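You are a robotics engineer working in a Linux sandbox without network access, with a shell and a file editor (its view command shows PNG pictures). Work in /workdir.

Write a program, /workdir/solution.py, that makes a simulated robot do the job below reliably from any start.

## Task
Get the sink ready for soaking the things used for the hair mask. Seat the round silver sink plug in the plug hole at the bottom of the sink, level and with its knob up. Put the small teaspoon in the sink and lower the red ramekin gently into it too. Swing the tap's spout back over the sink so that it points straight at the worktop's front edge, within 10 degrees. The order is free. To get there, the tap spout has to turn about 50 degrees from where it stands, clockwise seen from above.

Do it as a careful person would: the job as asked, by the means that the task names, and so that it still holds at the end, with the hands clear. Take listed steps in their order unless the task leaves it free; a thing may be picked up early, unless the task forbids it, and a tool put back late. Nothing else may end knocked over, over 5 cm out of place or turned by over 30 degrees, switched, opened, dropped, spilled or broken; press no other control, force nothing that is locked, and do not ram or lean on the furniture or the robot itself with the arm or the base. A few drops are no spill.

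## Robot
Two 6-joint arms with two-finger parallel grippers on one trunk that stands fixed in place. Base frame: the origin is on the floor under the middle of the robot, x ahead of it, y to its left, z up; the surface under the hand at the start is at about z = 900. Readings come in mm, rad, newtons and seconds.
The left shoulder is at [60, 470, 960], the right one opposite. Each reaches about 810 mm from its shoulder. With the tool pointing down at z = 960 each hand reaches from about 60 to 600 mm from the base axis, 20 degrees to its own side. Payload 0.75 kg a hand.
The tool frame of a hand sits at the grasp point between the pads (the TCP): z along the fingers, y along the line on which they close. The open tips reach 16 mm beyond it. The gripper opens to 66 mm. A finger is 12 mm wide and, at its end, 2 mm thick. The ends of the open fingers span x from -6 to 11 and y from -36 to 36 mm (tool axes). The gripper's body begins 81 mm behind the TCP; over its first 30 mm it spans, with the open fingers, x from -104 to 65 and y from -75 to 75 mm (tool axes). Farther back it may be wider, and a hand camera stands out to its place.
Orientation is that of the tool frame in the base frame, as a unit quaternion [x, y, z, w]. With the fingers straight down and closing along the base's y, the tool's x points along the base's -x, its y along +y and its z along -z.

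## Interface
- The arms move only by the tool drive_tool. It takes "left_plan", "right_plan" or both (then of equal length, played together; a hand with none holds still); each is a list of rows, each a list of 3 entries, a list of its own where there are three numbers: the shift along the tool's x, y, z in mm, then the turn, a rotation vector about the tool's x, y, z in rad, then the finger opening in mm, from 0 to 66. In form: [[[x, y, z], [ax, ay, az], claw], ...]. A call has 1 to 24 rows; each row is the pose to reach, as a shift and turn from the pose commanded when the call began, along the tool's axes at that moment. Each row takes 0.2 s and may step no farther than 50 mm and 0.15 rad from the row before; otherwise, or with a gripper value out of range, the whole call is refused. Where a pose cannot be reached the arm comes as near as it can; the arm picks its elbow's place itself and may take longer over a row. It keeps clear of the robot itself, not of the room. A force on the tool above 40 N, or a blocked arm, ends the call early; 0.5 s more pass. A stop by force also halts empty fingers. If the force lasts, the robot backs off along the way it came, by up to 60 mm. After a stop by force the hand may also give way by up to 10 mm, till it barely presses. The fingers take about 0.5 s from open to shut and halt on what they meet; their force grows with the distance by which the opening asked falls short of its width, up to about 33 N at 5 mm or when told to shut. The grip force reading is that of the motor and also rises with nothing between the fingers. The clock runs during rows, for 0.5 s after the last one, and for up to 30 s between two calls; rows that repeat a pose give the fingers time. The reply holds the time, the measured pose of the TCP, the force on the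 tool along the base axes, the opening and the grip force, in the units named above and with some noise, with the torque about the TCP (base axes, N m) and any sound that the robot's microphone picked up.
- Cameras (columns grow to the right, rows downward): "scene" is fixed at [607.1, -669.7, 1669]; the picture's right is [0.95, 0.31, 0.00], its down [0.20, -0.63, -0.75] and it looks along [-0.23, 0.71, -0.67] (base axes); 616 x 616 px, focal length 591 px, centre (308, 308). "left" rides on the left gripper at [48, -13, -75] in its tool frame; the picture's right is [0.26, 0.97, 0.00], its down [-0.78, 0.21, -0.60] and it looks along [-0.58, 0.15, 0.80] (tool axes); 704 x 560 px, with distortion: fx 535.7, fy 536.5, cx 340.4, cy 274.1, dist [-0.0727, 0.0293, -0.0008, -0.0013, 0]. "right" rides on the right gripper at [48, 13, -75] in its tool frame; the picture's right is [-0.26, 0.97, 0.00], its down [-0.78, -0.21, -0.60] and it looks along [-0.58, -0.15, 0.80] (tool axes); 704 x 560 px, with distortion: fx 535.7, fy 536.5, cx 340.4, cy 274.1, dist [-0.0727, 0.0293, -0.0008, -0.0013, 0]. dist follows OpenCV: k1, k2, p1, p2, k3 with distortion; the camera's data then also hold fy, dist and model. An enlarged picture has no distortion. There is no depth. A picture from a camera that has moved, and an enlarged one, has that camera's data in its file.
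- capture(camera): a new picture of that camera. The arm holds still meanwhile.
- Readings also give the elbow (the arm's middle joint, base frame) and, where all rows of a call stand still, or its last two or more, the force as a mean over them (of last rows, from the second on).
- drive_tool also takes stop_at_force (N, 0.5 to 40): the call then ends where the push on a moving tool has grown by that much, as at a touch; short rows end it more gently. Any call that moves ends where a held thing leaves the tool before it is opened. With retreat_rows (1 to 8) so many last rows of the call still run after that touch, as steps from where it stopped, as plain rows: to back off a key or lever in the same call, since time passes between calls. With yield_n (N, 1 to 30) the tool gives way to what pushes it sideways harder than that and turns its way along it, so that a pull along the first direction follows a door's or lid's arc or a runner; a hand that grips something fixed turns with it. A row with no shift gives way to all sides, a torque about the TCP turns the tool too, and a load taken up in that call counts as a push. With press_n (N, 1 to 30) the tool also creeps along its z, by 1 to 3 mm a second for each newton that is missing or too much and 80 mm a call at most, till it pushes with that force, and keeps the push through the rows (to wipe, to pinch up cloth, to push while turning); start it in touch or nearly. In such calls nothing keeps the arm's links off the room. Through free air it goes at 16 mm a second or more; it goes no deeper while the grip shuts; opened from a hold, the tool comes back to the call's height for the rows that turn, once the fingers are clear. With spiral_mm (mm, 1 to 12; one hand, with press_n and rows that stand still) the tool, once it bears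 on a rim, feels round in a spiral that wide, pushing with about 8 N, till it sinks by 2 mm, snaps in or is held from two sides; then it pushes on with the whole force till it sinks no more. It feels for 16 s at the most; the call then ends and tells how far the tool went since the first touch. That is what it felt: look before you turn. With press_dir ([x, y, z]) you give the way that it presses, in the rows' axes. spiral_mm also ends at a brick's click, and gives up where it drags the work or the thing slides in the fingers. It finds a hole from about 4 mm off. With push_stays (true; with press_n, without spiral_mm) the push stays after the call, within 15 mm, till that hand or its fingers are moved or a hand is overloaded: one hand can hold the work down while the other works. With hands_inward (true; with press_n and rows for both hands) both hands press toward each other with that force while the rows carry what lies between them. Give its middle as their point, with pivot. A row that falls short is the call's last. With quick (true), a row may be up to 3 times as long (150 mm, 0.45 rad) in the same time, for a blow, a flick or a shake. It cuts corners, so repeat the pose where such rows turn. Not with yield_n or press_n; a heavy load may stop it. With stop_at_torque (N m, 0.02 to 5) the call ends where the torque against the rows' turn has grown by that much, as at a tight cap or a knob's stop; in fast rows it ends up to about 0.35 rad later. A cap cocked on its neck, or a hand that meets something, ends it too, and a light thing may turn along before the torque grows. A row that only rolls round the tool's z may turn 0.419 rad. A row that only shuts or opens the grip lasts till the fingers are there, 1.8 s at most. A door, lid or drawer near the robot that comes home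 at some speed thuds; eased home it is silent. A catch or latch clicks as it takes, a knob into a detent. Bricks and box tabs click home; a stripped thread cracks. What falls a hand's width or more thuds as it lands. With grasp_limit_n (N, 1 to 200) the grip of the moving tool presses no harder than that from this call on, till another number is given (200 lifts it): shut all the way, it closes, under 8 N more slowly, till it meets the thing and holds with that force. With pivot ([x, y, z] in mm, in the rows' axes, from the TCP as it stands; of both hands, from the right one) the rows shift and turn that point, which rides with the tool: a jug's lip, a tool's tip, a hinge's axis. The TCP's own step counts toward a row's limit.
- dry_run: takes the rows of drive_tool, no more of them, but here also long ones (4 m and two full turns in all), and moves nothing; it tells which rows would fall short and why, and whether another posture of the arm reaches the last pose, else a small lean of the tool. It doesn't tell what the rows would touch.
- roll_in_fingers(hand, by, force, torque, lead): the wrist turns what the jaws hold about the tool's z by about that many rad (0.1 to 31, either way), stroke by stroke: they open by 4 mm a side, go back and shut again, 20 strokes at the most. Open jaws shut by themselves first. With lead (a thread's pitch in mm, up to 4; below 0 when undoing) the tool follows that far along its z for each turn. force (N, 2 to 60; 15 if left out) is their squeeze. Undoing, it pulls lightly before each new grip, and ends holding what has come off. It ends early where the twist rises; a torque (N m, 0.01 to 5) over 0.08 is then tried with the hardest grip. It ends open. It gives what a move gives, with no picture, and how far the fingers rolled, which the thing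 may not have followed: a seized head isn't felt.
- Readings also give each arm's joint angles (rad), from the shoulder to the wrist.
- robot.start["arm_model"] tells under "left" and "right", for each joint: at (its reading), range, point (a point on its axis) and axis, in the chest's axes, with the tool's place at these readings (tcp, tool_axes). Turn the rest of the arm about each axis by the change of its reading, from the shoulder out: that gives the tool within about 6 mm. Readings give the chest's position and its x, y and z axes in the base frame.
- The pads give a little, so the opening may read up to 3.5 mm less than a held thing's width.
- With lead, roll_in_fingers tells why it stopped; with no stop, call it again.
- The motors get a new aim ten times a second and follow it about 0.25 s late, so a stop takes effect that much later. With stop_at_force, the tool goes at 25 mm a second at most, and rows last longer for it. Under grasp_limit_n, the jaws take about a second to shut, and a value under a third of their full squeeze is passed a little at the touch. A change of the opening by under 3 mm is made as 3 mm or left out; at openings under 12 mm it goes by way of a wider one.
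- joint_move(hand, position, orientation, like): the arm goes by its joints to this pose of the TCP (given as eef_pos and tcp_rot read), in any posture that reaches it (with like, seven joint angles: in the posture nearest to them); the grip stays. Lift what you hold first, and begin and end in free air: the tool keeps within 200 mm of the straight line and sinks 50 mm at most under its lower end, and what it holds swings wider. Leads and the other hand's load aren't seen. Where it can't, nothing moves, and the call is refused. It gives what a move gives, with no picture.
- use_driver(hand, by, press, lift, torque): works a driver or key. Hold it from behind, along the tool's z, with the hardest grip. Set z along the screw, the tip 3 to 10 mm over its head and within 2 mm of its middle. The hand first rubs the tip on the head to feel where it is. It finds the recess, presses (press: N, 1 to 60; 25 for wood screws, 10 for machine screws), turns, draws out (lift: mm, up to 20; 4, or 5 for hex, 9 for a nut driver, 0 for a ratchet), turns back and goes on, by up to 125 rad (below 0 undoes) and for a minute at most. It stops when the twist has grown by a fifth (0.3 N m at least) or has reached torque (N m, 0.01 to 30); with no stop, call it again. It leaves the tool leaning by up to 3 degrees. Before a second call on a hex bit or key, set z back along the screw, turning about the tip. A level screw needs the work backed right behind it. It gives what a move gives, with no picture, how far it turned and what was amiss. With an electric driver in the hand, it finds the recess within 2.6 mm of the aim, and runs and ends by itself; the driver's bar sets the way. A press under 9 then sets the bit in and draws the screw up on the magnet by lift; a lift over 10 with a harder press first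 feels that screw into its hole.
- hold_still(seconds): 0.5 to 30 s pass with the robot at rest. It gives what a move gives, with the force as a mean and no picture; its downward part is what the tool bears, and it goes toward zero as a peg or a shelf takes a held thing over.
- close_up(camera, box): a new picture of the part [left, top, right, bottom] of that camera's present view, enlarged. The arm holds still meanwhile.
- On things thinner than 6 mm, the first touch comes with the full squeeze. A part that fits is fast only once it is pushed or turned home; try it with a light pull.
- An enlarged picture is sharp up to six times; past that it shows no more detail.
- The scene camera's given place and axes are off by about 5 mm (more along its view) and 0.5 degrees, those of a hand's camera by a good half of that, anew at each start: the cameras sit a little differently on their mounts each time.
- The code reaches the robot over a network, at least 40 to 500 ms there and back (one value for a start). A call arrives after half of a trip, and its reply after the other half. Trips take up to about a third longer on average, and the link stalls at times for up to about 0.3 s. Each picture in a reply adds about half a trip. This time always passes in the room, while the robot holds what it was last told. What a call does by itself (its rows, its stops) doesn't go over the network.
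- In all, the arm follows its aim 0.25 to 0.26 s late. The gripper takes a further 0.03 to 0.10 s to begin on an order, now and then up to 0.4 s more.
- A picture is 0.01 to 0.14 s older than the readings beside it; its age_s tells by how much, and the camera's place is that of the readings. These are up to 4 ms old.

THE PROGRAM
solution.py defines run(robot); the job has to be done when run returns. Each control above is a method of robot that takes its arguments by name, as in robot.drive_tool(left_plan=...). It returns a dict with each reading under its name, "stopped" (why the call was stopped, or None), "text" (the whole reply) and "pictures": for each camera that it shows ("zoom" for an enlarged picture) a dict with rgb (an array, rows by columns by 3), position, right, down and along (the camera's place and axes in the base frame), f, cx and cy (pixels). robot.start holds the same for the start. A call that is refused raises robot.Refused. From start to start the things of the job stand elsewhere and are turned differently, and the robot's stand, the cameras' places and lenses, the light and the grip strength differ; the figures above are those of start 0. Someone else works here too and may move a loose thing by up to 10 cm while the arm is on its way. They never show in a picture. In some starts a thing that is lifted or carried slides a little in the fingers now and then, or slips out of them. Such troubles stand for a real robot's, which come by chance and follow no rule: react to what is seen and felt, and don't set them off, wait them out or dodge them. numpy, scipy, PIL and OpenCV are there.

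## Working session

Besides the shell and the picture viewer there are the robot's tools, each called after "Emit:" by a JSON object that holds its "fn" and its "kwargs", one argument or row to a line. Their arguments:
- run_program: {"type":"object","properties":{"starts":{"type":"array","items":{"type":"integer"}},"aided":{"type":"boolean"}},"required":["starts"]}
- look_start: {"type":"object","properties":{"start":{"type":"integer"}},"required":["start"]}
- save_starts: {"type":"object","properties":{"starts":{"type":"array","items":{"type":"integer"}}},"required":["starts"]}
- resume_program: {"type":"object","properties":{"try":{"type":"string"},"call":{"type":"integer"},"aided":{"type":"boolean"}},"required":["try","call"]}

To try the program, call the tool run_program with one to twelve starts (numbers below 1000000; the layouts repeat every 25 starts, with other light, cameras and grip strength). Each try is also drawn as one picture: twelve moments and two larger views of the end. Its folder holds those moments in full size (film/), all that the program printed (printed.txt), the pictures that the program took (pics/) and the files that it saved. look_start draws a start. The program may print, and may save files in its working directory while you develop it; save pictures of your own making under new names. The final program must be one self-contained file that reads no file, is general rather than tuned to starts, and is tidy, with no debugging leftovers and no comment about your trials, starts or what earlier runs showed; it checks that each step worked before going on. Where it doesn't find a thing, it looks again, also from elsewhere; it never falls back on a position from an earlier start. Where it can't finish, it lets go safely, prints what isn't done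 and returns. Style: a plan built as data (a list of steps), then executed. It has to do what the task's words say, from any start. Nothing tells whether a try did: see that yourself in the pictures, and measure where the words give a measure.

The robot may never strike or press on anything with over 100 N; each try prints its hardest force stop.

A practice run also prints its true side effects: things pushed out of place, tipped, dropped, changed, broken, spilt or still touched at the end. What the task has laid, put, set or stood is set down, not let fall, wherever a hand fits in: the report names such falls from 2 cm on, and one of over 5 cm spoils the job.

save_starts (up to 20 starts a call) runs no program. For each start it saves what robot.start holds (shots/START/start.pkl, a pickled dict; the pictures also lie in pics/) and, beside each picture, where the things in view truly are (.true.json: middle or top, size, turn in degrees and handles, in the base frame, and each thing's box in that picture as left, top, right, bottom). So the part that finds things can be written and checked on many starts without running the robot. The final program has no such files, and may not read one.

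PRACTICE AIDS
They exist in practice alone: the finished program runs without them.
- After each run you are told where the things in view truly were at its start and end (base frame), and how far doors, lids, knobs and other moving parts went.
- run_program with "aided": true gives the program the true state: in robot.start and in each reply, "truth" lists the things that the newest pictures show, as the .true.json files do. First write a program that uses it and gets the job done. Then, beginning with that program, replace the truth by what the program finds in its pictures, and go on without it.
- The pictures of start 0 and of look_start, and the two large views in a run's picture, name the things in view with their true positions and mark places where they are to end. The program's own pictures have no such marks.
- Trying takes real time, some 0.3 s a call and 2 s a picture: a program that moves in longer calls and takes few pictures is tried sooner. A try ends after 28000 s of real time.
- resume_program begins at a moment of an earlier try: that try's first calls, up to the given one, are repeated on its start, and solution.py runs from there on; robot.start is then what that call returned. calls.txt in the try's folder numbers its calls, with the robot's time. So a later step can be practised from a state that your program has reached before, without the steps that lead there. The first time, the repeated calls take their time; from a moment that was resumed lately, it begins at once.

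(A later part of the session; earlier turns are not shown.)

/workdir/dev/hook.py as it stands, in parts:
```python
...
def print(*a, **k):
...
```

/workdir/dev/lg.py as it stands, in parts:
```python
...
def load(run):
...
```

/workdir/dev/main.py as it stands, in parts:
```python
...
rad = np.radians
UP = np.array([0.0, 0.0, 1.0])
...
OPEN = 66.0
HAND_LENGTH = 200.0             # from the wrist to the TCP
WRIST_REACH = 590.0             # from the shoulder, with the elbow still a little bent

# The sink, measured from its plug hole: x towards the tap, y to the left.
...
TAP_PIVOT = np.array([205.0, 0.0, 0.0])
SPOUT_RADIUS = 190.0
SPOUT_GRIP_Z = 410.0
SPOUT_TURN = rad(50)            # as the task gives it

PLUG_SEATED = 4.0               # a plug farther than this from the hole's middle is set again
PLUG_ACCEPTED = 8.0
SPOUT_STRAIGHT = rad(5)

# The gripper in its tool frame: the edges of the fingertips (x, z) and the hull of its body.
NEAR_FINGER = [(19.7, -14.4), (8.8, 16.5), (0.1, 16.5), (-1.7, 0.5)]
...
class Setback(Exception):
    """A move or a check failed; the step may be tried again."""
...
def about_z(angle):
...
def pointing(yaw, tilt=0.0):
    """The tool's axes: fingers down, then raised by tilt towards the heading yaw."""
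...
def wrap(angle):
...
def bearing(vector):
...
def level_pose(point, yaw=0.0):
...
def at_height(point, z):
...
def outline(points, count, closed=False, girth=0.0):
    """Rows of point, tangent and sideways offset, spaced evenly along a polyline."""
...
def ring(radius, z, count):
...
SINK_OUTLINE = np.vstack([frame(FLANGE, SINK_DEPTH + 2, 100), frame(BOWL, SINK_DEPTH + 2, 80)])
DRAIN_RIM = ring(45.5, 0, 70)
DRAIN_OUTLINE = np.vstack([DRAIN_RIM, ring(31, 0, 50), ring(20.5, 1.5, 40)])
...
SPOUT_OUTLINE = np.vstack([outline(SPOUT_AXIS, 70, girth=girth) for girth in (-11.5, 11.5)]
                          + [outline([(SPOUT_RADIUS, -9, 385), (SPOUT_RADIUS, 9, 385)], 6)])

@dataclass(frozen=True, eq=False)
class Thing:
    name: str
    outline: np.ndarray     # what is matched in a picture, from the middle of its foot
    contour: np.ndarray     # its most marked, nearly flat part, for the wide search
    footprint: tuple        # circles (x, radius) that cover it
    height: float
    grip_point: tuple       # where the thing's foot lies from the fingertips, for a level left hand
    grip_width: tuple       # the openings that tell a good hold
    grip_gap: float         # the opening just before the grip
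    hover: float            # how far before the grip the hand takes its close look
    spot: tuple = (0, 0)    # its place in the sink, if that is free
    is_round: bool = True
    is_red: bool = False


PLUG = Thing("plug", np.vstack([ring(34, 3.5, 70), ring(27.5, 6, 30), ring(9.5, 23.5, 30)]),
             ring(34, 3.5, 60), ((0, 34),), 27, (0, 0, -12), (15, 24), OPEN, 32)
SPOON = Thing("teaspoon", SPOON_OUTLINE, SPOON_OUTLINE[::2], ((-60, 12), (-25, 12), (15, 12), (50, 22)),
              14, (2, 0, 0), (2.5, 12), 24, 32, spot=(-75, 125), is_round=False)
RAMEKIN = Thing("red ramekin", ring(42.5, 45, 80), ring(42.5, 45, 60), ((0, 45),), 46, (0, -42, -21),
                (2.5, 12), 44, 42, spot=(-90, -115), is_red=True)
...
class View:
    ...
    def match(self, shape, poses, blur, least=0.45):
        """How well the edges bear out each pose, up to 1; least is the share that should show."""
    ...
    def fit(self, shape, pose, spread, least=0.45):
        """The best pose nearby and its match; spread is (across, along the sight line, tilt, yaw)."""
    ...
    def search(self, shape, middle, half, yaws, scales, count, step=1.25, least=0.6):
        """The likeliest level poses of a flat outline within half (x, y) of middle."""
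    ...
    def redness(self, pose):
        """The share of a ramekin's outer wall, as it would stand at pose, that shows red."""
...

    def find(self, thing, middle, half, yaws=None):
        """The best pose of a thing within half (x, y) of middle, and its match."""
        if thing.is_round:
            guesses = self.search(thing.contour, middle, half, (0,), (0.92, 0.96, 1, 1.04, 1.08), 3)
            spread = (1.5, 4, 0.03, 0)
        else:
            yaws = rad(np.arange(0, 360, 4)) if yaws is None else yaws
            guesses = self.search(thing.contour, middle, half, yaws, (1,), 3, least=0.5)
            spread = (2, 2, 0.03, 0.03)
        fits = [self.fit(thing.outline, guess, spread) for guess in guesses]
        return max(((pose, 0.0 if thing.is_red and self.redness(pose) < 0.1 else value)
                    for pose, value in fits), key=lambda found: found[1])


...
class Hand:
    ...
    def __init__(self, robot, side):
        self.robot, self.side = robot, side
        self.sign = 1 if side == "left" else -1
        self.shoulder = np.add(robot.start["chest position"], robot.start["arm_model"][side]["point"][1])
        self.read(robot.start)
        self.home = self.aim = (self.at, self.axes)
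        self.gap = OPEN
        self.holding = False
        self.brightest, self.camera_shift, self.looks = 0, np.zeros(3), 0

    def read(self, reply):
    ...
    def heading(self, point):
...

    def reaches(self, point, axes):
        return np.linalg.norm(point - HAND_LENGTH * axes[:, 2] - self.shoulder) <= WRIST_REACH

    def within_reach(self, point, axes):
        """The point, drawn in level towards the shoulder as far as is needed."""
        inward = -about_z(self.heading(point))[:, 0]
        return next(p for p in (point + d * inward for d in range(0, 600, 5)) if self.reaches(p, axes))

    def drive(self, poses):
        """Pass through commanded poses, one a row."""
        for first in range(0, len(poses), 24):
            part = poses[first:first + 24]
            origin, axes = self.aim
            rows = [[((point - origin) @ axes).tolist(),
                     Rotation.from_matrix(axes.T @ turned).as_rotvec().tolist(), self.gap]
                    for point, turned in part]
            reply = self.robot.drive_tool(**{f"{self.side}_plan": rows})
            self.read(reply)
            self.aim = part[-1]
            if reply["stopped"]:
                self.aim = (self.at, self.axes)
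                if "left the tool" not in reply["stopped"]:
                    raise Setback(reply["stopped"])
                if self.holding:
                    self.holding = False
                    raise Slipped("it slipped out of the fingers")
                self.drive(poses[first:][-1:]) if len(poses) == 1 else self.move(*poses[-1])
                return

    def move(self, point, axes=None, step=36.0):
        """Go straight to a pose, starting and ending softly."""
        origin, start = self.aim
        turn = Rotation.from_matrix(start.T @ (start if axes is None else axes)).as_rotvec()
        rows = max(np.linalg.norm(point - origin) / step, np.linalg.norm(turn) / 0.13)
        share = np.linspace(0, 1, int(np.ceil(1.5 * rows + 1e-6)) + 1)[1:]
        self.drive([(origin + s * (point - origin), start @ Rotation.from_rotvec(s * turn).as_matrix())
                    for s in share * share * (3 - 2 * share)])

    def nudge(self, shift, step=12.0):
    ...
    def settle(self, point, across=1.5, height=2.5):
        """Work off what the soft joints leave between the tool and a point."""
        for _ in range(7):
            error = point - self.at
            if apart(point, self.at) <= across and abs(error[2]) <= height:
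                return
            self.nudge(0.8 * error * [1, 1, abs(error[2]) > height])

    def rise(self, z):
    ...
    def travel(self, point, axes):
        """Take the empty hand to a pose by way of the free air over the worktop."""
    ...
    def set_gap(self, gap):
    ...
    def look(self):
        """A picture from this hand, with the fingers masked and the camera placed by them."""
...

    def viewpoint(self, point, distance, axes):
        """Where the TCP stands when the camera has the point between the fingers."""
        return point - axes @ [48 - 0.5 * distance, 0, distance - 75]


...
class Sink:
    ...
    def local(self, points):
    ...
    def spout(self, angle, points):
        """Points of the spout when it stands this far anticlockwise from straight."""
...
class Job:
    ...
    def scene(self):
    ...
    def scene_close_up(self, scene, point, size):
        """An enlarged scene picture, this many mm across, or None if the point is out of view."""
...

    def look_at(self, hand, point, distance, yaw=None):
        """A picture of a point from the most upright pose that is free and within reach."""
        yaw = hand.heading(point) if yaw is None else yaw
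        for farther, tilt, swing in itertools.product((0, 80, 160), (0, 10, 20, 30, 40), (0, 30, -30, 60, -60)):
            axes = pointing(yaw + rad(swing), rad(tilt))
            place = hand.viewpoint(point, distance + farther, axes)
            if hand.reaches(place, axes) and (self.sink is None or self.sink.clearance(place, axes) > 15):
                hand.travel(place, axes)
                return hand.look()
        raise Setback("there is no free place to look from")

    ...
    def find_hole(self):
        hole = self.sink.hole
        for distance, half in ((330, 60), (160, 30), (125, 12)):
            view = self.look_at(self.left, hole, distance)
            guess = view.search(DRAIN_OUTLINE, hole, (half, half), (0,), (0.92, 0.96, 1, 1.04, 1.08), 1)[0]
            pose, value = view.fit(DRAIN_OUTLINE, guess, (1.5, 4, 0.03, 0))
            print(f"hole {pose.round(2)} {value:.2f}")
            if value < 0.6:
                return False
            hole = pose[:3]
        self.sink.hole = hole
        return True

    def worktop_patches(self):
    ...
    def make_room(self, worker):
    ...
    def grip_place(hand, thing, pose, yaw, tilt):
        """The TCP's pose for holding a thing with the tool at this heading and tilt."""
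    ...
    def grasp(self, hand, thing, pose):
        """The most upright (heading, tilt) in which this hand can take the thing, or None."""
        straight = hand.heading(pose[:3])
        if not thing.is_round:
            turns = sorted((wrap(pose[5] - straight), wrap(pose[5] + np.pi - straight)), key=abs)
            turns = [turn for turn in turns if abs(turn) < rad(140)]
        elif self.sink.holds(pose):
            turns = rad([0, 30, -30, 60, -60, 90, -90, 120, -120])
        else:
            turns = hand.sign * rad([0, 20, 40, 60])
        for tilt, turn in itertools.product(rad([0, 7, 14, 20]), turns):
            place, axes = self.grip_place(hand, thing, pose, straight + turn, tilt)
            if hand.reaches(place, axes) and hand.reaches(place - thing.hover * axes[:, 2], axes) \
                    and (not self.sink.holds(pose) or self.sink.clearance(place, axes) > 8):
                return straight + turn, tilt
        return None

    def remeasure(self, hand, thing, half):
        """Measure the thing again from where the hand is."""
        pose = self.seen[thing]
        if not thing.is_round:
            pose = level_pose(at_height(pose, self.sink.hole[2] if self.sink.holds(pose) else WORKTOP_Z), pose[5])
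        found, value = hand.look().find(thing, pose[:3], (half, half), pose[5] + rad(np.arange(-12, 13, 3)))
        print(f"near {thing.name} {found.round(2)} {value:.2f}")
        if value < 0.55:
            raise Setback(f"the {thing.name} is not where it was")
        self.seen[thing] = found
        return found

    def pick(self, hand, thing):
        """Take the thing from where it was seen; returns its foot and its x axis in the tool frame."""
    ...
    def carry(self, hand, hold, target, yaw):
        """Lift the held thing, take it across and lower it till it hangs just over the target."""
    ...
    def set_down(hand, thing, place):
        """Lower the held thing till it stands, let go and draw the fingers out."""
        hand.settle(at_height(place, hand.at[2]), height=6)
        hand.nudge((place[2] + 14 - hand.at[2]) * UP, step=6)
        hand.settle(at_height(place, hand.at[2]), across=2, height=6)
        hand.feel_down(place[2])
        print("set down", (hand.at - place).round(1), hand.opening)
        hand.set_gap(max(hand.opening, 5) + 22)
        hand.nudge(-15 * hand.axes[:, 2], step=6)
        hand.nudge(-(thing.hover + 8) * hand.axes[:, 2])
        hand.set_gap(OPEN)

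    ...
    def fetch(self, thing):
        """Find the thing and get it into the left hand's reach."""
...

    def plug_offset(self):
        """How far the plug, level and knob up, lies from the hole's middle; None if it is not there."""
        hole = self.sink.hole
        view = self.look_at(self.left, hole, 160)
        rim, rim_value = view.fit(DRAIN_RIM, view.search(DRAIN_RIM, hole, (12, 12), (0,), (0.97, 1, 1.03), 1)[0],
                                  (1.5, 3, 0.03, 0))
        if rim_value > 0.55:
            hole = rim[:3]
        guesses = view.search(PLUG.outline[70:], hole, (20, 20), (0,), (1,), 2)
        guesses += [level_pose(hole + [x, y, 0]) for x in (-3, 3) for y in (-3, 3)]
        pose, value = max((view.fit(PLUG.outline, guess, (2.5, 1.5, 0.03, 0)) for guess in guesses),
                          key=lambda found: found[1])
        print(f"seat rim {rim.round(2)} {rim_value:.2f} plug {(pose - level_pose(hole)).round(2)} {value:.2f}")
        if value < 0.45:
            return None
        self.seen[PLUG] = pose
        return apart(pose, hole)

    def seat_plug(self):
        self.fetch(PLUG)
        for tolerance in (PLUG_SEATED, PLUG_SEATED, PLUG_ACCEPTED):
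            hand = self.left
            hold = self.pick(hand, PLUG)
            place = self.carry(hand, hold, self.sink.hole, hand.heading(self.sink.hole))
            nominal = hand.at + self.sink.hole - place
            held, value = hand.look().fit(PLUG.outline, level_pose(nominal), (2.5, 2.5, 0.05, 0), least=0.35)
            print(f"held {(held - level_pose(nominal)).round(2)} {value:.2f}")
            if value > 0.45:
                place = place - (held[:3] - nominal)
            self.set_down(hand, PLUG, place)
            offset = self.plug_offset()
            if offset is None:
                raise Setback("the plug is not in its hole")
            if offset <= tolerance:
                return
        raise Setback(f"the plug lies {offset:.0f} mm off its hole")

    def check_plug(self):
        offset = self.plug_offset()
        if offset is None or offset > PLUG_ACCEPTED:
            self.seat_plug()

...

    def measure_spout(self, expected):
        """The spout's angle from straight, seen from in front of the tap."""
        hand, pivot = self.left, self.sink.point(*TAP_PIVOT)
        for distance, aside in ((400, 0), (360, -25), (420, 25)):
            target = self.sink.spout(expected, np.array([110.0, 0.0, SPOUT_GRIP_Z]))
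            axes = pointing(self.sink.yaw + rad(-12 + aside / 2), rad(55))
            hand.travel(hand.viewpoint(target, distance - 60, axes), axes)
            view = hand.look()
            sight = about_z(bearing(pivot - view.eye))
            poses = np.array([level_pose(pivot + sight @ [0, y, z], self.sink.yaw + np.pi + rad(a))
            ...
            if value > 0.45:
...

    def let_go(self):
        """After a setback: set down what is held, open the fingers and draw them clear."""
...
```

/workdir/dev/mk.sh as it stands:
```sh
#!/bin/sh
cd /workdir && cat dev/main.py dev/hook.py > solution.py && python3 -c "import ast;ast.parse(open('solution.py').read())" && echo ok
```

```bash
cd /workdir && python3 - <<'E'
s=open('dev/main.py').read()
def rep(a,b,n=1):
    global s
    assert s.count(a)>=1,(a,s.count(a))
    if n==1: assert s.count(a)==1,(a,s.count(a))
    s=s.replace(a,b)

rep('''WRIST_REACH = 590.0             # from the shoulder, with the elbow still a little bent
''','''LINK_LENGTH = 303.0             # of the upper arm and of the forearm
WRIST_REACH = 572.0             # from the shoulder, with the elbow still bent
MAX_LEAN = 1.28                 # of the upper arm from upright, short of the shoulder's stop
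MAX_WRIST_BEND = 2.1
''')
rep('''PLUG_SEATED = 4.0  ''','''PLUG_SEATED = 3.5  ''')
rep('''PLUG_ACCEPTED = 8.0''','''PLUG_ACCEPTED = 6.0''')
rep('''DRAIN_RIM = ring(45.5, 0, 70)''','''DRAIN_RIM = ring(45.5, 0.5, 70)''')
rep('''    spot: tuple = (0, 0)    # its place in the sink, if that is free
''','''    tilts: tuple = (0, 7, 14, 20)   # of the tool when taking it, in degrees, the best first
    spot: tuple = (0, 0)    # its place in the sink, if that is free
''')
rep('''(15, 24), OPEN, 32)''','''(15, 24), OPEN, 32, tilts=(20, 26))''')
rep('''    def find(self, thing, middle, half, yaws=None):
        """The best pose of a thing within half (x, y) of middle, and its match."""''','''    def find(self, thing, middle, half, yaws=None, by_colour=True):
        """The best pose of a thing within half (x, y) of middle, and its match."""''')
rep('''0.0 if thing.is_red and self.redness(pose) < 0.1 else value)''','''0.0 if by_colour and thing.is_red and self.redness(pose) < 0.1 else value)''')
rep('''pose[5] + rad(np.arange(-12, 13, 3)))''','''pose[5] + rad(np.arange(-12, 13, 3)), False)''')
rep('''    def reaches(self, point, axes):
        return np.linalg.norm(point - HAND_LENGTH * axes[:, 2] - self.shoulder) <= WRIST_REACH
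''','''    def reaches(self, point, axes, stretch=0.0):
        """Whether the arm takes this pose with ease, or by stretching this much farther."""
        wrist = point - HAND_LENGTH * axes[:, 2] - self.shoulder
        span = np.linalg.norm(wrist)
        if span > WRIST_REACH + stretch:
            return False
        slope, fold = np.arccos(wrist[2] / span), np.arccos(span / (2 * LINK_LENGTH))
        forearm = about_z(bearing(wrist)) @ [np.sin(slope + fold), 0, np.cos(slope + fold)]
        margin = stretch / LINK_LENGTH
        return slope - fold <= MAX_LEAN + margin and np.arccos(forearm @ axes[:, 2]) <= MAX_WRIST_BEND + margin

    def attitude(self, point, axes):
        """The tool's heading, within half a turn of the arm's, and its tilt."""
        yaw = self.heading(point) + wrap(bearing(axes[:, 1]) - np.pi / 2 - self.heading(point))
        return np.array([yaw, np.arctan2(axes[:, 2] @ about_z(yaw)[:, 0], -axes[2, 2])])
''')
rep('''        return next(p for p in (point + d * inward for d in range(0, 600, 5)) if self.reaches(p, axes))
''','''        return next((p for p in (point + d * inward for d in range(0, 300, 5)) if self.reaches(p, axes, 12)), point)
''')
rep('''                self.drive(poses[first:][-1:]) if len(poses) == 1 else self.move(*poses[-1])
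                return
''','''                self.move(*poses[-1])
                return
''')
rep('''        origin, start = self.aim
        turn = Rotation.from_matrix(start.T @ (start if axes is None else axes)).as_rotvec()
        rows = max(np.linalg.norm(point - origin) / step, np.linalg.norm(turn) / 0.13)
        share = np.linspace(0, 1, int(np.ceil(1.5 * rows + 1e-6)) + 1)[1:]
        self.drive([(origin + s * (point - origin), start @ Rotation.from_rotvec(s * turn).as_matrix())
                    for s in share * share * (3 - 2 * share)])
''','''        axes = self.aim[1] if axes is None else axes
        if not self.reaches(point, axes, 32):
            raise Setback("the place is out of reach")
        origin, start = self.aim[0], self.attitude(*self.aim)
        turn = self.attitude(point, axes) - start
        rows = max(np.linalg.norm(point - origin) / step, np.linalg.norm(turn) / 0.12)
        share = np.linspace(0, 1, int(np.ceil(1.5 * rows + 1e-6)) + 1)[1:]
        self.drive([(origin + s * (point - origin), pointing(*(start + s * turn)))
                    for s in share * share * (3 - 2 * share)])
''')
rep('''            self.nudge(0.8 * error * [1, 1, abs(error[2]) > height])
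''','''            if np.linalg.norm(self.aim[0] - self.at) > 30:
                raise Setback("the hand is held up")
            self.nudge(0.8 * error * [1, 1, abs(error[2]) > height])
''')
rep('''        self.home = self.aim = (self.at, self.axes)
''','''        self.home = self.aim = (self.at, pointing(*self.attitude(self.at, self.axes)))
''')
# hole: last look in the posture of the set-down, corrected for the tool's lean
rep('''        hole = self.sink.hole
        for distance, half in ((330, 60), (160, 30), (125, 12)):
            view = self.look_at(self.left, hole, distance)
            guess = view.search(DRAIN_OUTLINE, hole, (half, half), (0,), (0.92, 0.96, 1, 1.04, 1.08), 1)[0]
            pose, value = view.fit(DRAIN_OUTLINE, guess, (1.5, 4, 0.03, 0))
            print(f"hole {pose.round(2)} {value:.2f}")
            if value < 0.6:
                return False
            hole = pose[:3]
        self.sink.hole = hole
        return True
''','''        """Close in on the plug hole, with the hand held as it will be for the plug."""
        hand = self.left
        for distance, half in ((300, 60), (165, 30), (125, 15)):
            view = self.look_at(hand, self.sink.hole, distance, PLUG.tilts)
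            guess = view.search(DRAIN_OUTLINE, self.sink.hole, (half, half), (0,), SCALES, 1)[0]
            pose, value = view.fit(DRAIN_OUTLINE, guess, (1.5, 4, 0.03, 0))
            print(f"hole {pose.round(2)} {value:.2f} {hand.levelled(pose).round(1)}")
            if value < 0.6:
                return False
            self.sink.hole = hand.levelled(pose)
        return True
''')
rep('''(0,), (0.92, 0.96, 1, 1.04, 1.08), 3)''','''(0,), SCALES, 3)''')
rep('''SPOUT_STRAIGHT = rad(5)
''','''SPOUT_STRAIGHT = rad(5)
SCALES = (0.92, 0.96, 1, 1.04, 1.08)    # a round thing may be this much nearer or farther than thought
''')
rep('''    def viewpoint(self''','''    def levelled(self, pose):
        """Where a level thing lies, with the lean taken out that the tool's reading gives it."""
        return self.at + Rotation.from_rotvec(-pose[3:] * [1, 1, 0]).apply(pose[:3] - self.at)

    def viewpoint(self''')
rep('''    def look_at(self, hand, point, distance, yaw=None):
        """A picture of a point from the most upright pose that is free and within reach."""
        yaw = hand.heading(point) if yaw is None else yaw
        for farther, tilt, swing in itertools.product((0, 80, 160), (0, 10, 20, 30, 40), (0, 30, -30, 60, -60)):
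            axes = pointing(yaw + rad(swing), rad(tilt))
''','''    def look_at(self, hand, point, distance, tilts=(0, 10, 20, 30, 40)):
        """A picture of a point from the most upright pose that is free and within reach."""
        for farther, tilt, swing in itertools.product((0, 80, 160), tilts, (0, 30, -30, 60, -60)):
            axes = pointing(hand.heading(point) + rad(swing), rad(tilt))
''')
rep('''itertools.product(rad([0, 7, 14, 20]), turns)''','''itertools.product(rad(thing.tilts), turns)''')
rep('''        hand.nudge(-15 * hand.axes[:, 2], step=6)
        hand.nudge(-(thing.hover + 8) * hand.axes[:, 2])
''','''        hand.nudge(25 * UP, step=8)
        hand.nudge(-thing.hover * hand.axes[:, 2])
''')
a=s.index('    def plug_offset(self):'); b=s.index('    def check_plug(self):')
s=s[:a]+'''    def plug_offset(self):
        """Where the plug, level and knob up, lies from the hole's middle; None if it is not there."""
        hole = self.sink.hole
        view = self.look_at(self.left, hole, 160)
        guesses = view.search(PLUG.contour, hole, (25, 25), (0,), (0.97, 1, 1.03), 3)
        guesses += [level_pose(hole + [x, y, 0]) for x in (-3, 3, 9) for y in (-4, 4)]
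        pose, value = max((view.fit(PLUG.outline, guess, (2.5, 3, 0.03, 0)) for guess in guesses),
                          key=lambda found: found[1])
        shifts = np.array([(x, y, 0) for x in np.arange(-25, 25.1, 0.5) for y in np.arange(-25, 25.1, 0.5)])
        in_plane = Rotation.from_rotvec(pose[3:] * [1, 1, 0]).apply(shifts)
        rim = view.match(DRAIN_RIM, pose - np.c_[in_plane, 0 * shifts], 1.2)
        print(f"seat plug {pose.round(2)} {value:.2f} rim {shifts[rim.argmax()]} {rim.max():.2f}")
        if value < 0.55 or rim.max() < 0.5:
            return None
        self.seen[PLUG] = pose
        return shifts[rim.argmax()]

    def seat_plug(self):
        hand, offset = self.left, None
        self.fetch(PLUG)
        for tolerance in (PLUG_SEATED, PLUG_SEATED, PLUG_ACCEPTED):
            hold = self.pick(hand, PLUG)
            target = self.sink.hole if offset is None else self.seen[PLUG][:3] - offset
            place = self.carry(hand, hold, target, hand.heading(target))
            nominal = hand.at + target - place
            held, value = hand.look().fit(PLUG.outline, level_pose(nominal), (2.5, 2.5, 0.05, 0), least=0.35)
            print(f"held {(held - level_pose(nominal)).round(2)} {value:.2f} target {target.round(1)}")
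            if value > 0.45:
                place = place - (held[:3] - nominal)
            self.set_down(hand, PLUG, place)
            offset = self.plug_offset()
            if offset is None:
                raise Setback("the plug is not in its hole")
            if np.linalg.norm(offset) <= tolerance:
                return
        raise Setback(f"the plug lies {np.linalg.norm(offset):.0f} mm off its hole")

'''+s[b:]
rep('''if offset is None or offset > PLUG_ACCEPTED:''','''if offset is None or np.linalg.norm(offset) > PLUG_ACCEPTED:''')
a=s.index('    def measure_spout(self, expected):'); b=s.index('    def let_go(self):')
s=s[:a]+'''    def spout_views(self):
        """The tap in the scene camera, from the side; then from the left hand, from in front."""
        self.make_room(None)
        yield self.scene_close_up(self.scene(), self.sink.spout(SPOUT_TURN / 2, np.array([95.0, 0, 410])), 420)
        axes = pointing(self.sink.yaw, rad(55))
        self.left.travel(self.left.viewpoint(self.sink.point(110, -90, SPOUT_GRIP_Z), 340, axes), axes)
        yield self.left.look()

    def measure_spout(self):
        """How far the spout stands anticlockwise from straight."""
        pivot, angles = self.sink.point(*TAP_PIVOT), []
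        for view in filter(None, self.spout_views()):
            across = np.linalg.svd((pivot + SPOUT_GRIP_Z * UP - view.eye)[None])[2][1:]
            poses = np.array([level_pose(pivot + [u, v] @ across, self.sink.yaw + np.pi + rad(angle))
                              for u in range(-42, 43, 6) for v in range(-42, 43, 6) for angle in range(-30, 71, 2)])
            values = view.match(SPOUT_OUTLINE, poses, 5, least=0.6)
            pose, value = max((view.fit(SPOUT_OUTLINE, poses[k], (3, 4, 0.01, 0.03), least=0.6)
                               for k in np.argsort(-values)[:12:3]), key=lambda found: found[1])
            angle = wrap(pose[5] - np.pi - self.sink.yaw - bearing(pose[:3] - view.eye) + bearing(pivot - view.eye))
            print(f"spout {np.degrees(angle):.1f} {(pose - level_pose(pivot)).round(2)} {value:.2f}")
            if value > 0.45:
                angles.append(angle)
        if angles:
            return angles[0]
        raise Setback("the spout was not found")

    def turn_spout(self, angle):
        """Grip the spout above its nozzle and lead it along its arc till it is straight."""
        hand, grip = self.left, np.array([SPOUT_RADIUS, 0.0, SPOUT_GRIP_Z])
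        end = self.sink.spout(angle, grip)
        tilt = next((t for t in rad([65, 73, 81]) if hand.reaches(end, pointing(hand.heading(end), t))), rad(90))
        axes = pointing(hand.heading(end), tilt)
        hand.travel(end - 160 * axes[:, 2], axes)
        for distance, half in ((90, 30), (45, 12)):
            hand.move(end - distance * axes[:, 2], step=20)
            view = hand.look()
            poses = np.array([level_pose(end + axes @ [x, y, z]) for x in range(-half, half + 1, 3)
                              for y in range(-half, half + 1) for z in (-half / 2, 0, half / 2)])
            pose, value = view.fit(NOZZLE_OUTLINE, poses[view.match(NOZZLE_OUTLINE, poses, 5).argmax()], (2, 4, 0.03, 0))
            print(f"nozzle {pose.round(2)} {(pose[:3] - end).round(1)} {value:.2f} tilt {np.degrees(tilt)}")
            if value > 0.5:
                end = pose[:3]
        hand.move(end, step=10)
        hand.settle(end, across=4, height=8)
        hand.grip((16, 30))
        slack = hand.at - self.sink.spout(angle, grip)
        print("spout grip", hand.opening, slack.round(1), (hand.at - end).round(1))
        path = []
        for share in np.linspace(1, 0, int(abs(angle) * SPOUT_RADIUS / 7) + 2)[1:]:
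            point = self.sink.spout(angle * share, grip) + slack * [share, share, 1]
            path.append((point, pointing(hand.heading(point), tilt)))
        hand.drive(path)
        print("spout end", hand.opening, self.sink.local(hand.at).round(1), hand.force)
        hand.move(hand.at, hand.axes)
        hand.set_gap(OPEN)
        hand.nudge(-80 * hand.axes[:, 2], step=20)

    def swing_spout(self):
        for _ in range(3):
            angle = self.measure_spout()
            if abs(angle) <= SPOUT_STRAIGHT:
                return
            self.turn_spout(angle)
        raise Setback("the spout is still not straight")

'''+s[b:]
rep('''

@dataclass(frozen=True, eq=False)
class Thing:''','''NOZZLE_OUTLINE = np.vstack([outline([(0, 0, low), (0, 0, high)], 20, girth=side * radius) for side in (-1, 1)
                            for low, high, radius in ((-24, -2, 13), (2, 35, 11))]
                           + [ring(13, z, 24) for z in (-25, -1)])


@dataclass(frozen=True, eq=False)
class Thing:''')
open('dev/main.py','w').write(s)
E
dev/mk.sh
python3 - <<'E'
import sys; sys.path.insert(0,'/workdir/dev')
from ov import *
import json
from rect import start
class Rb: pass
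for i in range(25):
    T=json.load(open(f'/workdir/shots/{i}/pics/000_scene.true.json'))['things']
    rb=Rb(); rb.start=start(i); j=Job(rb)
    P=lambda n:[t for t in T if t['name']==n]
    key=lambda t:t.get('middle') or t.get('top')
    hole=np.array(key(P('kitchen sink plug hole')[0]),float); j.sink=Sink(hole,0.)
    r=max(P('ramekin'),key=lambda t:key(t)[1]); out=[]
    for th,t in ((PLUG,P('plug')[0]),(SPOON,P('teaspoon')[0]),(RAMEKIN,r)):
        yaw=[v for k,v in t.items() if 'turn' in k][0]
        pose=level_pose(at_height(key(t),900),rad(yaw))
        g=j.grasp(j.left,th,pose); gr=j.grasp(j.right,th,pose)
        f=lambda h,g: None if g is None else np.degrees([g[0]-h.heading(pose[:3]),g[1]]).round().astype(int).tolist()
        out.append((key(t)[:2],f(j.left,g))+((f(j.right,gr),) if th is RAMEKIN else ()))
    pl,ax=j.grip_place(j.left,PLUG,level_pose(hole),j.left.heading(hole),rad(20))
    print(i,hole[:2],j.left.reaches(pl,ax),j.left.reaches(at_height(pl,1000),ax),out)
E
```

```text
okTraceback (most recent call last):
  File "<stdin>", line 12, in <module>
  File "<stdin>", line 12, in <lambda>
TypeError: 'NoneType' object is not subscriptable
```

```bash
cd /workdir && head -c 900 shots/0/pics/000_scene.true.json
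```

```text
{"time_s": 0.0, "things": [{"name": "plug", "centre": [268.0, 77.0, 913.0], "size": [68.0, 68.0, 27.0], "yaw": 179.0, "tilt": 0, "foot_top_z": [900.0, 927.0], "handles": [[268.0, 77.0, 922.0]], "box": [238, 307, 274, 332]}, {"name": "kitchen sink plug hole", "top": [575.0, 278.0, 730.0], "size": [24.0, 24.0], "yaw": -90.0}, {"name": "teaspoon", "centre": [290.0, 211.0, 907.0], "size": [140.0, 29.0, 14.0], "yaw": 68.0, "tilt": 0, "foot_top_z": [900.0, 914.0], "handles": [[283.0, 193.0, 907.0]], "box": [266, 259, 313, 297]}, {"name": "sink bowl", "centre": [547.0, 278.0, 742.0], "size": [468.0, 381.0, 316.0], "yaw": -90.0, "tilt": 0, "foot_top_z": [584.0, 900.0], "box": [303, 213, 517, 382]}, {"name": "ramekin", "centre": [368.0, -95.0, 923.0], "size": [90.0, 88.0, 46.0], "yaw": 171.0, "tilt": 0, "foot_top_z": [900.0, 946.0], "box": [246, 361, 301, 420]}, {"name": "tap spout", "centre": [7
```

```bash
cd /workdir && cat > dev/reach.py <<'E'
import sys; sys.path.insert(0,'/workdir/dev')
from ov import *
import json
from rect import start
class Rb: pass
for i in range(25):
    T=json.load(open(f'/workdir/shots/{i}/pics/000_scene.true.json'))['things']
    rb=Rb(); rb.start=start(i); j=Job(rb)
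    P=lambda n:[t for t in T if t['name']==n]
    key=lambda t:t.get('centre') or t.get('top')
    if not P('kitchen sink plug hole'): print(i,'nohole'); continue
    hole=np.array(key(P('kitchen sink plug hole')[0]),float); j.sink=Sink(hole,0.)
    r=max(P('ramekin'),key=lambda t:key(t)[1]); out=[]
    for th,t in ((PLUG,P('plug')[0]),(SPOON,P('teaspoon')[0]),(RAMEKIN,r)):
        pose=level_pose(at_height(key(t),900),rad(t['yaw']))
        g=j.grasp(j.left,th,pose); gr=j.grasp(j.right,th,pose)
        f=lambda h,g: None if g is None else np.degrees([g[0]-h.heading(pose[:3]),g[1]]).round().astype(int).tolist()
        out.append(([int(v) for v in key(t)[:2]],f(j.left,g))+((f(j.right,gr),) if th is RAMEKIN else ()))
    pl,ax=j.grip_place(j.left,PLUG,level_pose(hole),j.left.heading(hole),rad(20))
    print(i,hole[:2],j.left.reaches(pl,ax),j.left.reaches(at_height(pl,1000),ax),out)
E
python3 dev/reach.py
```

```text
0 [575. 278.] True True [([268, 77], [0, 20]), ([290, 211], [-64, 0]), ([368, -95], None, [0, 0])]
1 [575. 278.] True True [([271, 147], [0, 20]), ([286, 443], [89, 0]), ([305, -96], [20, 20], [0, 0])]
2 [575. 278.] True True [([278, 157], [0, 20]), ([270, 277], [-86, 0]), ([342, -122], None, [0, 0])]
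3 [625. 328.] True True [([314, 142], [0, 20]), ([327, 303], [-37, 0]), ([410, -19], [40, 14], [-40, 7])]
4 [575. 228.] True True [([271, 171], [0, 20]), ([265, 410], [-57, 0]), ([272, 2], [0, 0], [0, 0])]
5 [575. 278.] True True [([275, 124], [0, 20]), ([277, 263], [87, 0]), ([342, -146], None, [0, 0])]
6 [575. 278.] True True [([258, 144], [0, 20]), ([276, 332], [-49, 0]), ([355, -57], [0, 20], [0, 0])]
7 [575. 278.] True True [([281, 131], [0, 20]), ([276, 286], [-76, 0]), ([282, -85], [20, 14], [0, 0])]
8 [625. 328.] True True [([324, 204], [0, 20]), ([343, 327], [-69, 0]), ([393, -28], [20, 14], [-60, 0])]
9 [575. 328.] True True [([265, 118], [0, 20]), ([265, 293], [-22, 0]), ([322, -77], [0, 20], [0, 0])]
10 [575. 278.] True True [([268, 52], [0, 20]), ([291, 347], [-73, 0]), ([359, -69], [20, 20], [0, 0])]
11 [575. 278.] True True [([278, 232], [0, 20]), ([296, 393], [-83, 0]), ([306, -49], [40, 7], [0, 0])]
12 [575. 328.] True True [([272, 173], [0, 20]), ([281, 455], [70, 0]), ([306, -30], [60, 0], [0, 0])]
13 [575. 228.] True True [([268, 195], [0, 20]), ([280, 405], [-53, 0]), ([274, 72], [0, 0], [0, 14])]
14 [575. 328.] True True [([285, 225], [0, 20]), ([296, 387], [-73, 0]), ([276, 4], [0, 0], [0, 0])]
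15 [575. 278.] True True [([283, 66], [0, 20]), ([275, 221], [-58, 0]), ([285, -59], [40, 7], [0, 0])]
16 [575. 278.] True True [([276, 144], [0, 20]), ([271, 288], [86, 0]), ([319, -76], [0, 20], [0, 0])]
17 [575. 228.] True True [([258, 39], [0, 20]), ([288, 318], [-46, 0]), ([371, -97], None, [0, 0])]
18 [575. 328.] True True [([294, 205], [0, 20]), ([283, 413], [80, 0]), ([287, 9], [0, 0], [-20, 0])]
19 [575. 228.] True True [([286, 50], [0, 20]), ([249, 231], [-28, 0]), ([349, -158], None, [0, 0])]
20 [575. 278.] True True [([280, 64], [0, 20]), ([275, 292], [-13, 0]), ([356, -111], None, [0, 0])]
21 [575. 278.] True True [([272, 171], [0, 20]), ([275, 412], [-35, 0]), ([283, -31], [40, 0], [0, 0])]
22 [575. 278.] True True [([277, 256], [0, 20]), ([278, 392], [-30, 0]), ([350, -57], [40, 14], [0, 0])]
23 [575. 278.] True True [([267, 117], [0, 20]), ([269, 348], [-29, 0]), ([291, -76], [20, 14], [0, 0])]
24 [575. 278.] True True [([265, 125], [0, 20]), ([266, 321], [-58, 0]), ([317, -124], None, [0, 0])]
```

Emit:
{"fn": "run_program", "kwargs": {
  "starts": [3,19]
}}

```text
start 3: the program ran to its end; ended at 301 s after 205 calls; force stops 0; side effects: none; picture: runs/008_start3/film.png
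truly, at the start (base frame, mm): plug middle [314.0, 142.0, 913.0], turned -96.0 degrees; kitchen sink plug hole top [625.0, 328.0, 730.0], turned -90.0 degrees; teaspoon middle [327.0, 303.0, 907.0], turned 111.0 degrees; sink bowl middle [597.0, 328.0, 742.0], turned -90.0 degrees; ramekin middle [410.0, -19.0, 923.0], turned 149.0 degrees; tap spout middle [780.0, 268.0, 1172.0], turned to 50.0 degrees (shut 0.0, open 60.0); dish brush middle [470.0, 675.0, 920.0], turned 2.0 degrees; silicone spatula middle [568.0, -540.0, 906.0], turned -87.0 degrees; ramekin middle [600.0, -325.0, 923.0], turned -90.0 degrees
truly, at the end (base frame, mm): plug middle [623.0, 331.0, 745.0], turned -57.0 degrees; kitchen sink plug hole top [625.0, 328.0, 730.0], turned -90.0 degrees; teaspoon middle [546.0, 424.0, 737.0], turned -177.0 degrees; sink bowl middle [597.0, 328.0, 742.0], turned -90.0 degrees; ramekin middle [538.0, 220.0, 753.0], turned 162.0 degrees; tap spout middle [780.0, 268.0, 1172.0], turned to 50.1 degrees (shut 0.0, open 60.0); silicone spatula middle [568.0, -540.0, 906.0], turned -87.0 degrees; ramekin middle [600.0, -325.0, 923.0], turned -90.0 degrees
truly, parts that move: tap spout turns from 0 (shut) to 60 (open) degrees: 50 at the start, 50 to 50.1 on the way, 50.1 at the end; tap lever turns from 0 (shut) to 40 (open) degrees: 0 at the start, 0 to 0 on the way, 0 at the end; kitchen scale tare button slides from 0 (shut) to 2 (open) mm: -0 at the start, -0 to -0 on the way, -0 at the end; left kitchen unit sink cupboard door turns from 0 (shut) to 94 (open) degrees: 0 at the start, 0 to 0 on the way, 0 at the end; top left kitchen unit drawer slides from 0 (shut) to 475 (open) mm: 0 at the start, 0 to 0 on the way, 0 at the end; right kitchen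 unit sink cupboard door turns from 0 (shut) to 94 (open) degrees: 0 at the start, 0 to 0 on the way, 0 at the end; kettle lid turns from 0 (shut) to 82 (open) degrees: -0 at the start, -0 to -0 on the way, -0 at the end; kettle switch turns from 0 (shut) to 14 (open) degrees: 0 at the start, 0 to 0 on the way, 0 at the end

start 19: the program ran to its end; ended at 377 s after 244 calls; force stops 1, the hardest at 40 N; side effects: none; picture: runs/008_start19/film.png
truly, at the start (base frame, mm): plug middle [286.0, 50.0, 913.0], turned 97.0 degrees; kitchen sink plug hole top [575.0, 228.0, 730.0], turned -90.0 degrees; teaspoon middle [249.0, 231.0, 907.0], turned -80.0 degrees; sink bowl middle [547.0, 228.0, 742.0], turned -90.0 degrees; ramekin middle [349.0, -158.0, 923.0], turned 5.0 degrees; tap spout middle [730.0, 168.0, 1172.0], turned to 50.0 degrees (shut 0.0, open 60.0); dish brush middle [420.0, 575.0, 920.0], turned 2.0 degrees; ramekin middle [550.0, -425.0, 923.0], turned -90.0 degrees; kitchen scale tare button middle [523.0, -331.0, 919.0], slid to -0.0 (shut 0.0, open 2.0); silicone spatula middle [518.0, -640.0, 906.0], turned -87.0 degrees; sponge middle [650.0, 565.0, 916.0]; kitchen scale middle [605.0, -270.0, 909.0], turned -86.0 degrees; egg bowl middle [675.0, -540.0, 934.0], turned -90.0 degrees; egg middle [680.0, -519.0, 927.0], turned 84.0 degrees
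truly, at the end (base frame, mm): plug middle [577.0, 230.0, 744.0], turned 134.0 degrees; kitchen sink plug hole top [575.0, 228.0, 730.0], turned -90.0 degrees; teaspoon middle [485.0, 327.0, 737.0], turned 3.0 degrees; sink bowl middle [547.0, 228.0, 742.0], turned -90.0 degrees; ramekin middle [488.0, 115.0, 753.0], turned 2.0 degrees; tap spout middle [703.0, 218.0, 1172.0], turned to 7.7 degrees (shut 0.0, open 60.0); tap lever middle [780.0, 168.0, 972.0], turned to 0.0 degrees (shut 0.0, open 40.0); ramekin middle [550.0, -425.0, 923.0], turned -90.0 degrees; kitchen scale tare button middle [523.0, -331.0, 919.0], slid to -0.0 (shut 0.0, open 2.0); dish brush middle [420.0, 575.0, 920.0], turned 2.0 degrees; silicone spatula middle [518.0, -640.0, 906.0], turned -87.0 degrees; sponge middle [650.0, 565.0, 916.0]; kitchen scale middle [605.0, -270.0, 909.0], turned -86.0 degrees; egg bowl middle [675.0, -540.0, 934.0], turned -90.0 degrees; egg middle [680.0, -519.0, 927.0], turned 84.0 degrees
truly, parts that move: tap spout turns from 0 (shut) to 60 (open) degrees: 50 at the start, 7.7 to 50 on the way, 7.7 at the end; kitchen scale tare button slides from 0 (shut) to 2 (open) mm: -0 at the start, -0 to -0 on the way, -0 at the end; tap lever turns from 0 (shut) to 40 (open) degrees: 0 at the start, 0 to 0 on the way, 0 at the end; kettle lid turns from 0 (shut) to 82 (open) degrees: -0 at the start, -0 to -0 on the way, -0 at the end
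```

```bash
cd /workdir && cat runs/008_start3/out.txt; echo; cat runs/008_start19/out.txt
```

```text
[1] sink [615.71 321.31 730.09   0.     0.     0.01] 0.64
[4] hole [635.69 328.68 746.4   -0.03  -0.05   0.  ] 0.94 [626.5 333.1 735.6]
[8] hole [631.28 325.64 738.64  -0.03  -0.06   0.  ] 0.94 [626.4 327.7 734.1]
[10] hole [628.63 325.92 737.25  -0.03  -0.06   0.  ] 0.90 [626.  327.  734.8]
[10] Done: find the sink and its plug hole
[12] Done: clear the scene camera's view
[20] survey [('teaspoon', array([320.8, 294.2, 900. ,   0. ,   0. ,   1.9]), 0.83), ('plug', array([309.2, 135.3, 900. ,   0. ,   0. ,   0. ]), 0.8), ('red ramekin', array([406.6, -25.2, 900. ,   0. ,   0. ,   0. ]), 0.99)]
[20] Done: look over the worktop
[22] confirm plug [323.19 127.77 901.09  -0.04  -0.04  -0.  ] 0.82
[22] grasp left [ 0. 20.]
[25] near plug [312.78 130.58 903.85  -0.06  -0.03  -0.  ] 0.82
[29] near plug [312.84 130.96 903.62  -0.06  -0.03  -0.  ] 0.81
[31] near plug [312.17 130.94 903.48  -0.05  -0.03  -0.  ] 0.82
[34] gripped 19.0 [-0.3 -0.4 -0.3]
[39] held [-1.4   0.49  0.21 -0.04 -0.08 -0.  ] 0.70 target [626.  327.  734.8]
[48] set down [-0.3  0.4  1.9] 18.9
[54] seat plug [630.59 328.68 734.78  -0.01  -0.05  -0.  ] 0.92 rim [-1.  3.  0.] 0.88
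[54] Done: seat the plug in the plug hole
[57] confirm teaspoon [338.27 294.56 901.72  -0.01  -0.02   1.99] 0.86
[57] grasp left [-34.   0.]
[60] near teaspoon [329.24 292.7  898.3   -0.01   0.     2.01] 0.90
[64] near teaspoon [328.36 294.38 897.43  -0.04  -0.01   2.  ] 0.88
[77] gripped 5.3 [0.7 0.6 2.4]
[77] spot [-75.  95.   0.] 5.0 43
[95] set down [ 1.2  0.9 -4.3] 5.3
[103] confirm teaspoon [557.95 425.05 735.69   0.    -0.02   3.22] 0.82
[103] Done: put the teaspoon in the sink
[106] confirm red ramekin [414.69 -32.28 911.39  -0.03  -0.01  -0.  ] 0.98
[106] grasp left [20. 20.]
[108] near red ramekin [402.31 -28.64 915.01  -0.03   0.03  -0.  ] 0.82
[115] near red ramekin [408.06 -31.92 910.5   -0.05  -0.02  -0.  ] 0.97
[119] near red ramekin [413.01 -34.78 905.54  -0.08  -0.04  -0.  ] 0.96
[124] near red ramekin [411.56 -33.3  904.26  -0.08  -0.04  -0.  ] 0.73
[129] gripped 5.8 [-0.1  0.1  0.5]
[129] spot [ -90. -115.    0.] -25.0 39
[145] set down [ 3.   1.9 -0. ] 5.8
[153] confirm red ramekin [545.31 215.34 742.33  -0.01  -0.01  -0.  ] 0.99
[153] Done: lower the red ramekin into the sink
[157] seat plug [631.4  328.22 734.34  -0.02  -0.05  -0.  ] 0.92 rim [-0.5  3.   0. ] 0.89
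[157] Done: see that the plug is still seated
[161] spout 49.4 [-11.15  -7.11 -21.69  -0.01   0.01   4.01] 0.85
[163] spout 54.1 [ 16.87 -17.62  11.73  -0.01   0.01   4.05] 0.68
[166] nozzle [ 715.96  152.13 1136.66   -0.08   -0.04   -0.  ] [  7.3 -31.4  -8.1] 0.78 tilt 81.0
[168] nozzle [ 729.18  170.46 1148.55   -0.08   -0.03   -0.  ] [13.2 18.3 11.9] 0.63 tilt 81.0
[171] Setback while trying to swing the spout straight: the fingers shut to 14.8 mm
[176] spout 49.4 [-11.4   -7.52 -21.86  -0.01   0.01   4.01] 0.86
[178] spout 53.0 [  9.74 -19.62   9.68  -0.01   0.     4.03] 0.65
[181] nozzle [ 716.97  153.03 1138.22   -0.08   -0.04   -0.  ] [  8.2 -30.4  -6.5] 0.77 tilt 81.0
[183] nozzle [ 725.52  144.61 1149.62   -0.07    0.01   -0.  ] [ 8.6 -8.4 11.4] 0.26 tilt 81.0
[186] Setback while trying to swing the spout straight: the fingers shut to 15.5 mm
[191] spout 49.4 [-10.51  -6.09 -21.61  -0.01   0.01   4.01] 0.85
[193] spout 53.4 [ 15.56 -17.51  11.61  -0.01   0.01   4.04] 0.67
[196] nozzle [ 717.55  151.9  1138.     -0.09   -0.05    0.  ] [  8.8 -31.5  -6.8] 0.77 tilt 81.0
[198] nozzle [ 726.3   171.56 1146.5    -0.07   -0.03    0.  ] [ 8.7 19.7  8.5] 0.64 tilt 81.0
[202] Setback while trying to swing the spout straight: the fingers shut to 15.0 mm
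[205] Done: take the hands clear
[205] Not done: swing the spout straight
[205] cpu 20

[1] sink [578.17 232.47 731.28   0.     0.     0.  ] 0.71
[4] hole [575.27 231.98 724.12  -0.02   0.01  -0.  ] 0.92 [577.5 235.7 724.5]
[8] hole [576.61 232.72 727.01  -0.01   0.02  -0.  ] 0.90 [577.7 233.8 727.4]
[10] hole [575.83 233.07 727.77  -0.02   0.02  -0.  ] 0.86 [576.5 233.7 728. ]
[10] Done: find the sink and its plug hole
[12] Done: clear the scene camera's view
[20] survey [('teaspoon', array([246.3, 236.5, 900. ,   0. ,   0. ,   4.9]), 0.81), ('plug', array([284.8,  53.3, 900. ,   0. ,   0. ,  -0. ]), 0.68), ('red ramekin', array([ 347.7, -154.3,  900. ,    0. ,    0. ,    0. ]), 0.99)]
[20] Done: look over the worktop
[22] confirm plug [281.93  54.86 898.21   0.     0.04  -0.  ] 0.85
[22] grasp left [ 0. 20.]
[24] near plug [286.93  54.86 897.56  -0.     0.03  -0.  ] 0.82
[27] near plug [286.39  54.61 897.93  -0.     0.03  -0.  ] 0.82
[29] near plug [287.04  54.49 898.42   0.     0.02  -0.  ] 0.71
[31] gripped 19.6 [ 0.3 -0.3  1.3]
[36] held [ 0.69 -1.13 -0.52 -0.04 -0.02 -0.  ] 0.60 target [576.5 233.7 728. ]
[50] set down [1.4 0.1 1.6] 19.6
[56] seat plug [574.96 231.82 730.35  -0.01   0.04  -0.  ] 0.90 rim [2. 2. 0.] 0.88
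[56] Done: seat the plug in the plug hole
[59] confirm teaspoon [243.55 233.84 898.97  -0.     0.02   4.91] 0.83
[59] grasp left [-27.   0.]
[62] near teaspoon [247.5  232.75 896.97  -0.02   0.04   4.93] 0.76
[72] gripped 5.0 [0.8 0.4 3.5]
[72] spot [-90.  95.   0.] 5.0 39
[88] set down [0.7 0.8 2.2] 5.0
[96] confirm teaspoon [479.17 325.88 726.92  -0.01  -0.01   0.07] 0.75
[96] Done: put the teaspoon in the sink
[100] confirm red ramekin [ 349.38 -163.5   904.55   -0.02    0.01    0.  ] 0.98
[100] grasp right [0. 0.]
[102] near red ramekin [ 374.67 -130.68  900.23   -0.04   -0.02   -0.  ] 0.18
[102] Setback while trying to lower the red ramekin into the sink: the red ramekin is not where it was
[106] confirm red ramekin [ 301.5  -136.78  892.58   -0.09    0.03    0.  ] 0.92
[106] grasp right [0. 0.]
[108] near red ramekin [ 301.28 -132.55  901.56   -0.      0.01    0.  ] 0.78
[111] near red ramekin [ 304.38 -128.4   895.67    0.06   -0.01   -0.  ] 0.82
[114] near red ramekin [ 302.13 -129.92  898.5     0.04    0.03    0.  ] 0.76
[122] near red ramekin [ 300.83 -131.55  901.16    0.01    0.03    0.  ] 0.64
[125] gripped 4.5 [-0.2  0.7  0.8]
[141] set down [0.8 0.5 1.9] 4.2
[148] confirm red ramekin [295.58 -84.49 895.06  -0.03   0.03   0.  ] 0.97
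[148] grasp left [40. 14.]
[151] near red ramekin [305.43 -84.44 891.83  -0.03  -0.04   0.  ] 0.93
[153] near red ramekin [295.65 -79.73 900.68  -0.     0.01  -0.  ] 0.79
[157] near red ramekin [303.55 -85.52 891.61  -0.05  -0.02   0.  ] 0.86
[163] near red ramekin [308.37 -85.3  891.18  -0.03  -0.05   0.  ] 0.74
[166] gripped 5.6 [-1.   0.4 -1.8]
[166] spot [ -90. -115.    0.] -10.0 35
[184] set down [3.7 0.9 2.3] 5.9
[190] confirm red ramekin [485.35 120.04 728.83   0.03   0.01   0.  ] 0.95
[190] Done: lower the red ramekin into the sink
[194] seat plug [574.6  231.46 730.41  -0.02   0.04  -0.  ] 0.90 rim [2. 2. 0.] 0.87
[194] Done: see that the plug is still seated
[198] spout 50.3 [ 0.42  0.06 -3.17  0.01 -0.    4.02] 0.81
[200] spout 50.8 [ -0.66  11.57 -22.19   0.    -0.     4.05] 0.78
[203] nozzle [ 688.05   87.8  1123.68   -0.02   -0.01   -0.  ] [ 27.5   0.1 -14.3] 0.83 tilt 81.0
[205] nozzle [ 694.85   76.75 1128.06   -0.04   -0.03   -0.  ] [  6.8 -11.    4.4] 0.75 tilt 81.0
[210] Setback while trying to swing the spout straight: the fingers shut to 13.7 mm
[215] spout 50.2 [ 0.11  0.33 -3.07  0.01 -0.    4.02] 0.81
[217] spout 50.5 [ -4.97   9.92 -23.25  -0.     0.     4.05] 0.79
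[220] nozzle [ 682.     80.82 1114.15    0.02    0.05    0.  ] [ 21.7  -7.  -23.8] 0.77 tilt 73.0
[222] nozzle [ 681.55   80.71 1125.19   -0.04   -0.02   -0.  ] [-0.5 -0.1 11. ] 0.73 tilt 73.0
[225] spout grip 16.8 [ 18.2  -8.9 -20.6] [-3.1 -1.7 -7.8]
[226] Setback while trying to swing the spout straight: stopped in row 18 (left hand): the force on the tool passed its limit at 40 N (the readings are from after the stop); the commanded pose is now the measured one
[227] While setting down: it slipped out of the fingers
[233] spout 6.0 [ 3.74 -4.57 -4.38  0.   -0.01  3.24] 0.85
[235] spout 70.2 [ 18.55 -36.52  45.46   0.    -0.     4.29] 0.04
[238] nozzle [ 578.75  187.26 1171.48   -0.     -0.     -0.  ] [-13.8 -26.6  33.5] 0.00 tilt 65.0
[240] nozzle [ 587.05  203.25 1151.36   -0.     -0.     -0.  ] [ -5.5 -10.7  13.4] 0.00 tilt 65.0
[241] Setback while trying to swing the spout straight: the hand is held up
[244] Done: take the hands clear
[244] Not done: swing the spout straight
[244] cpu 22
```

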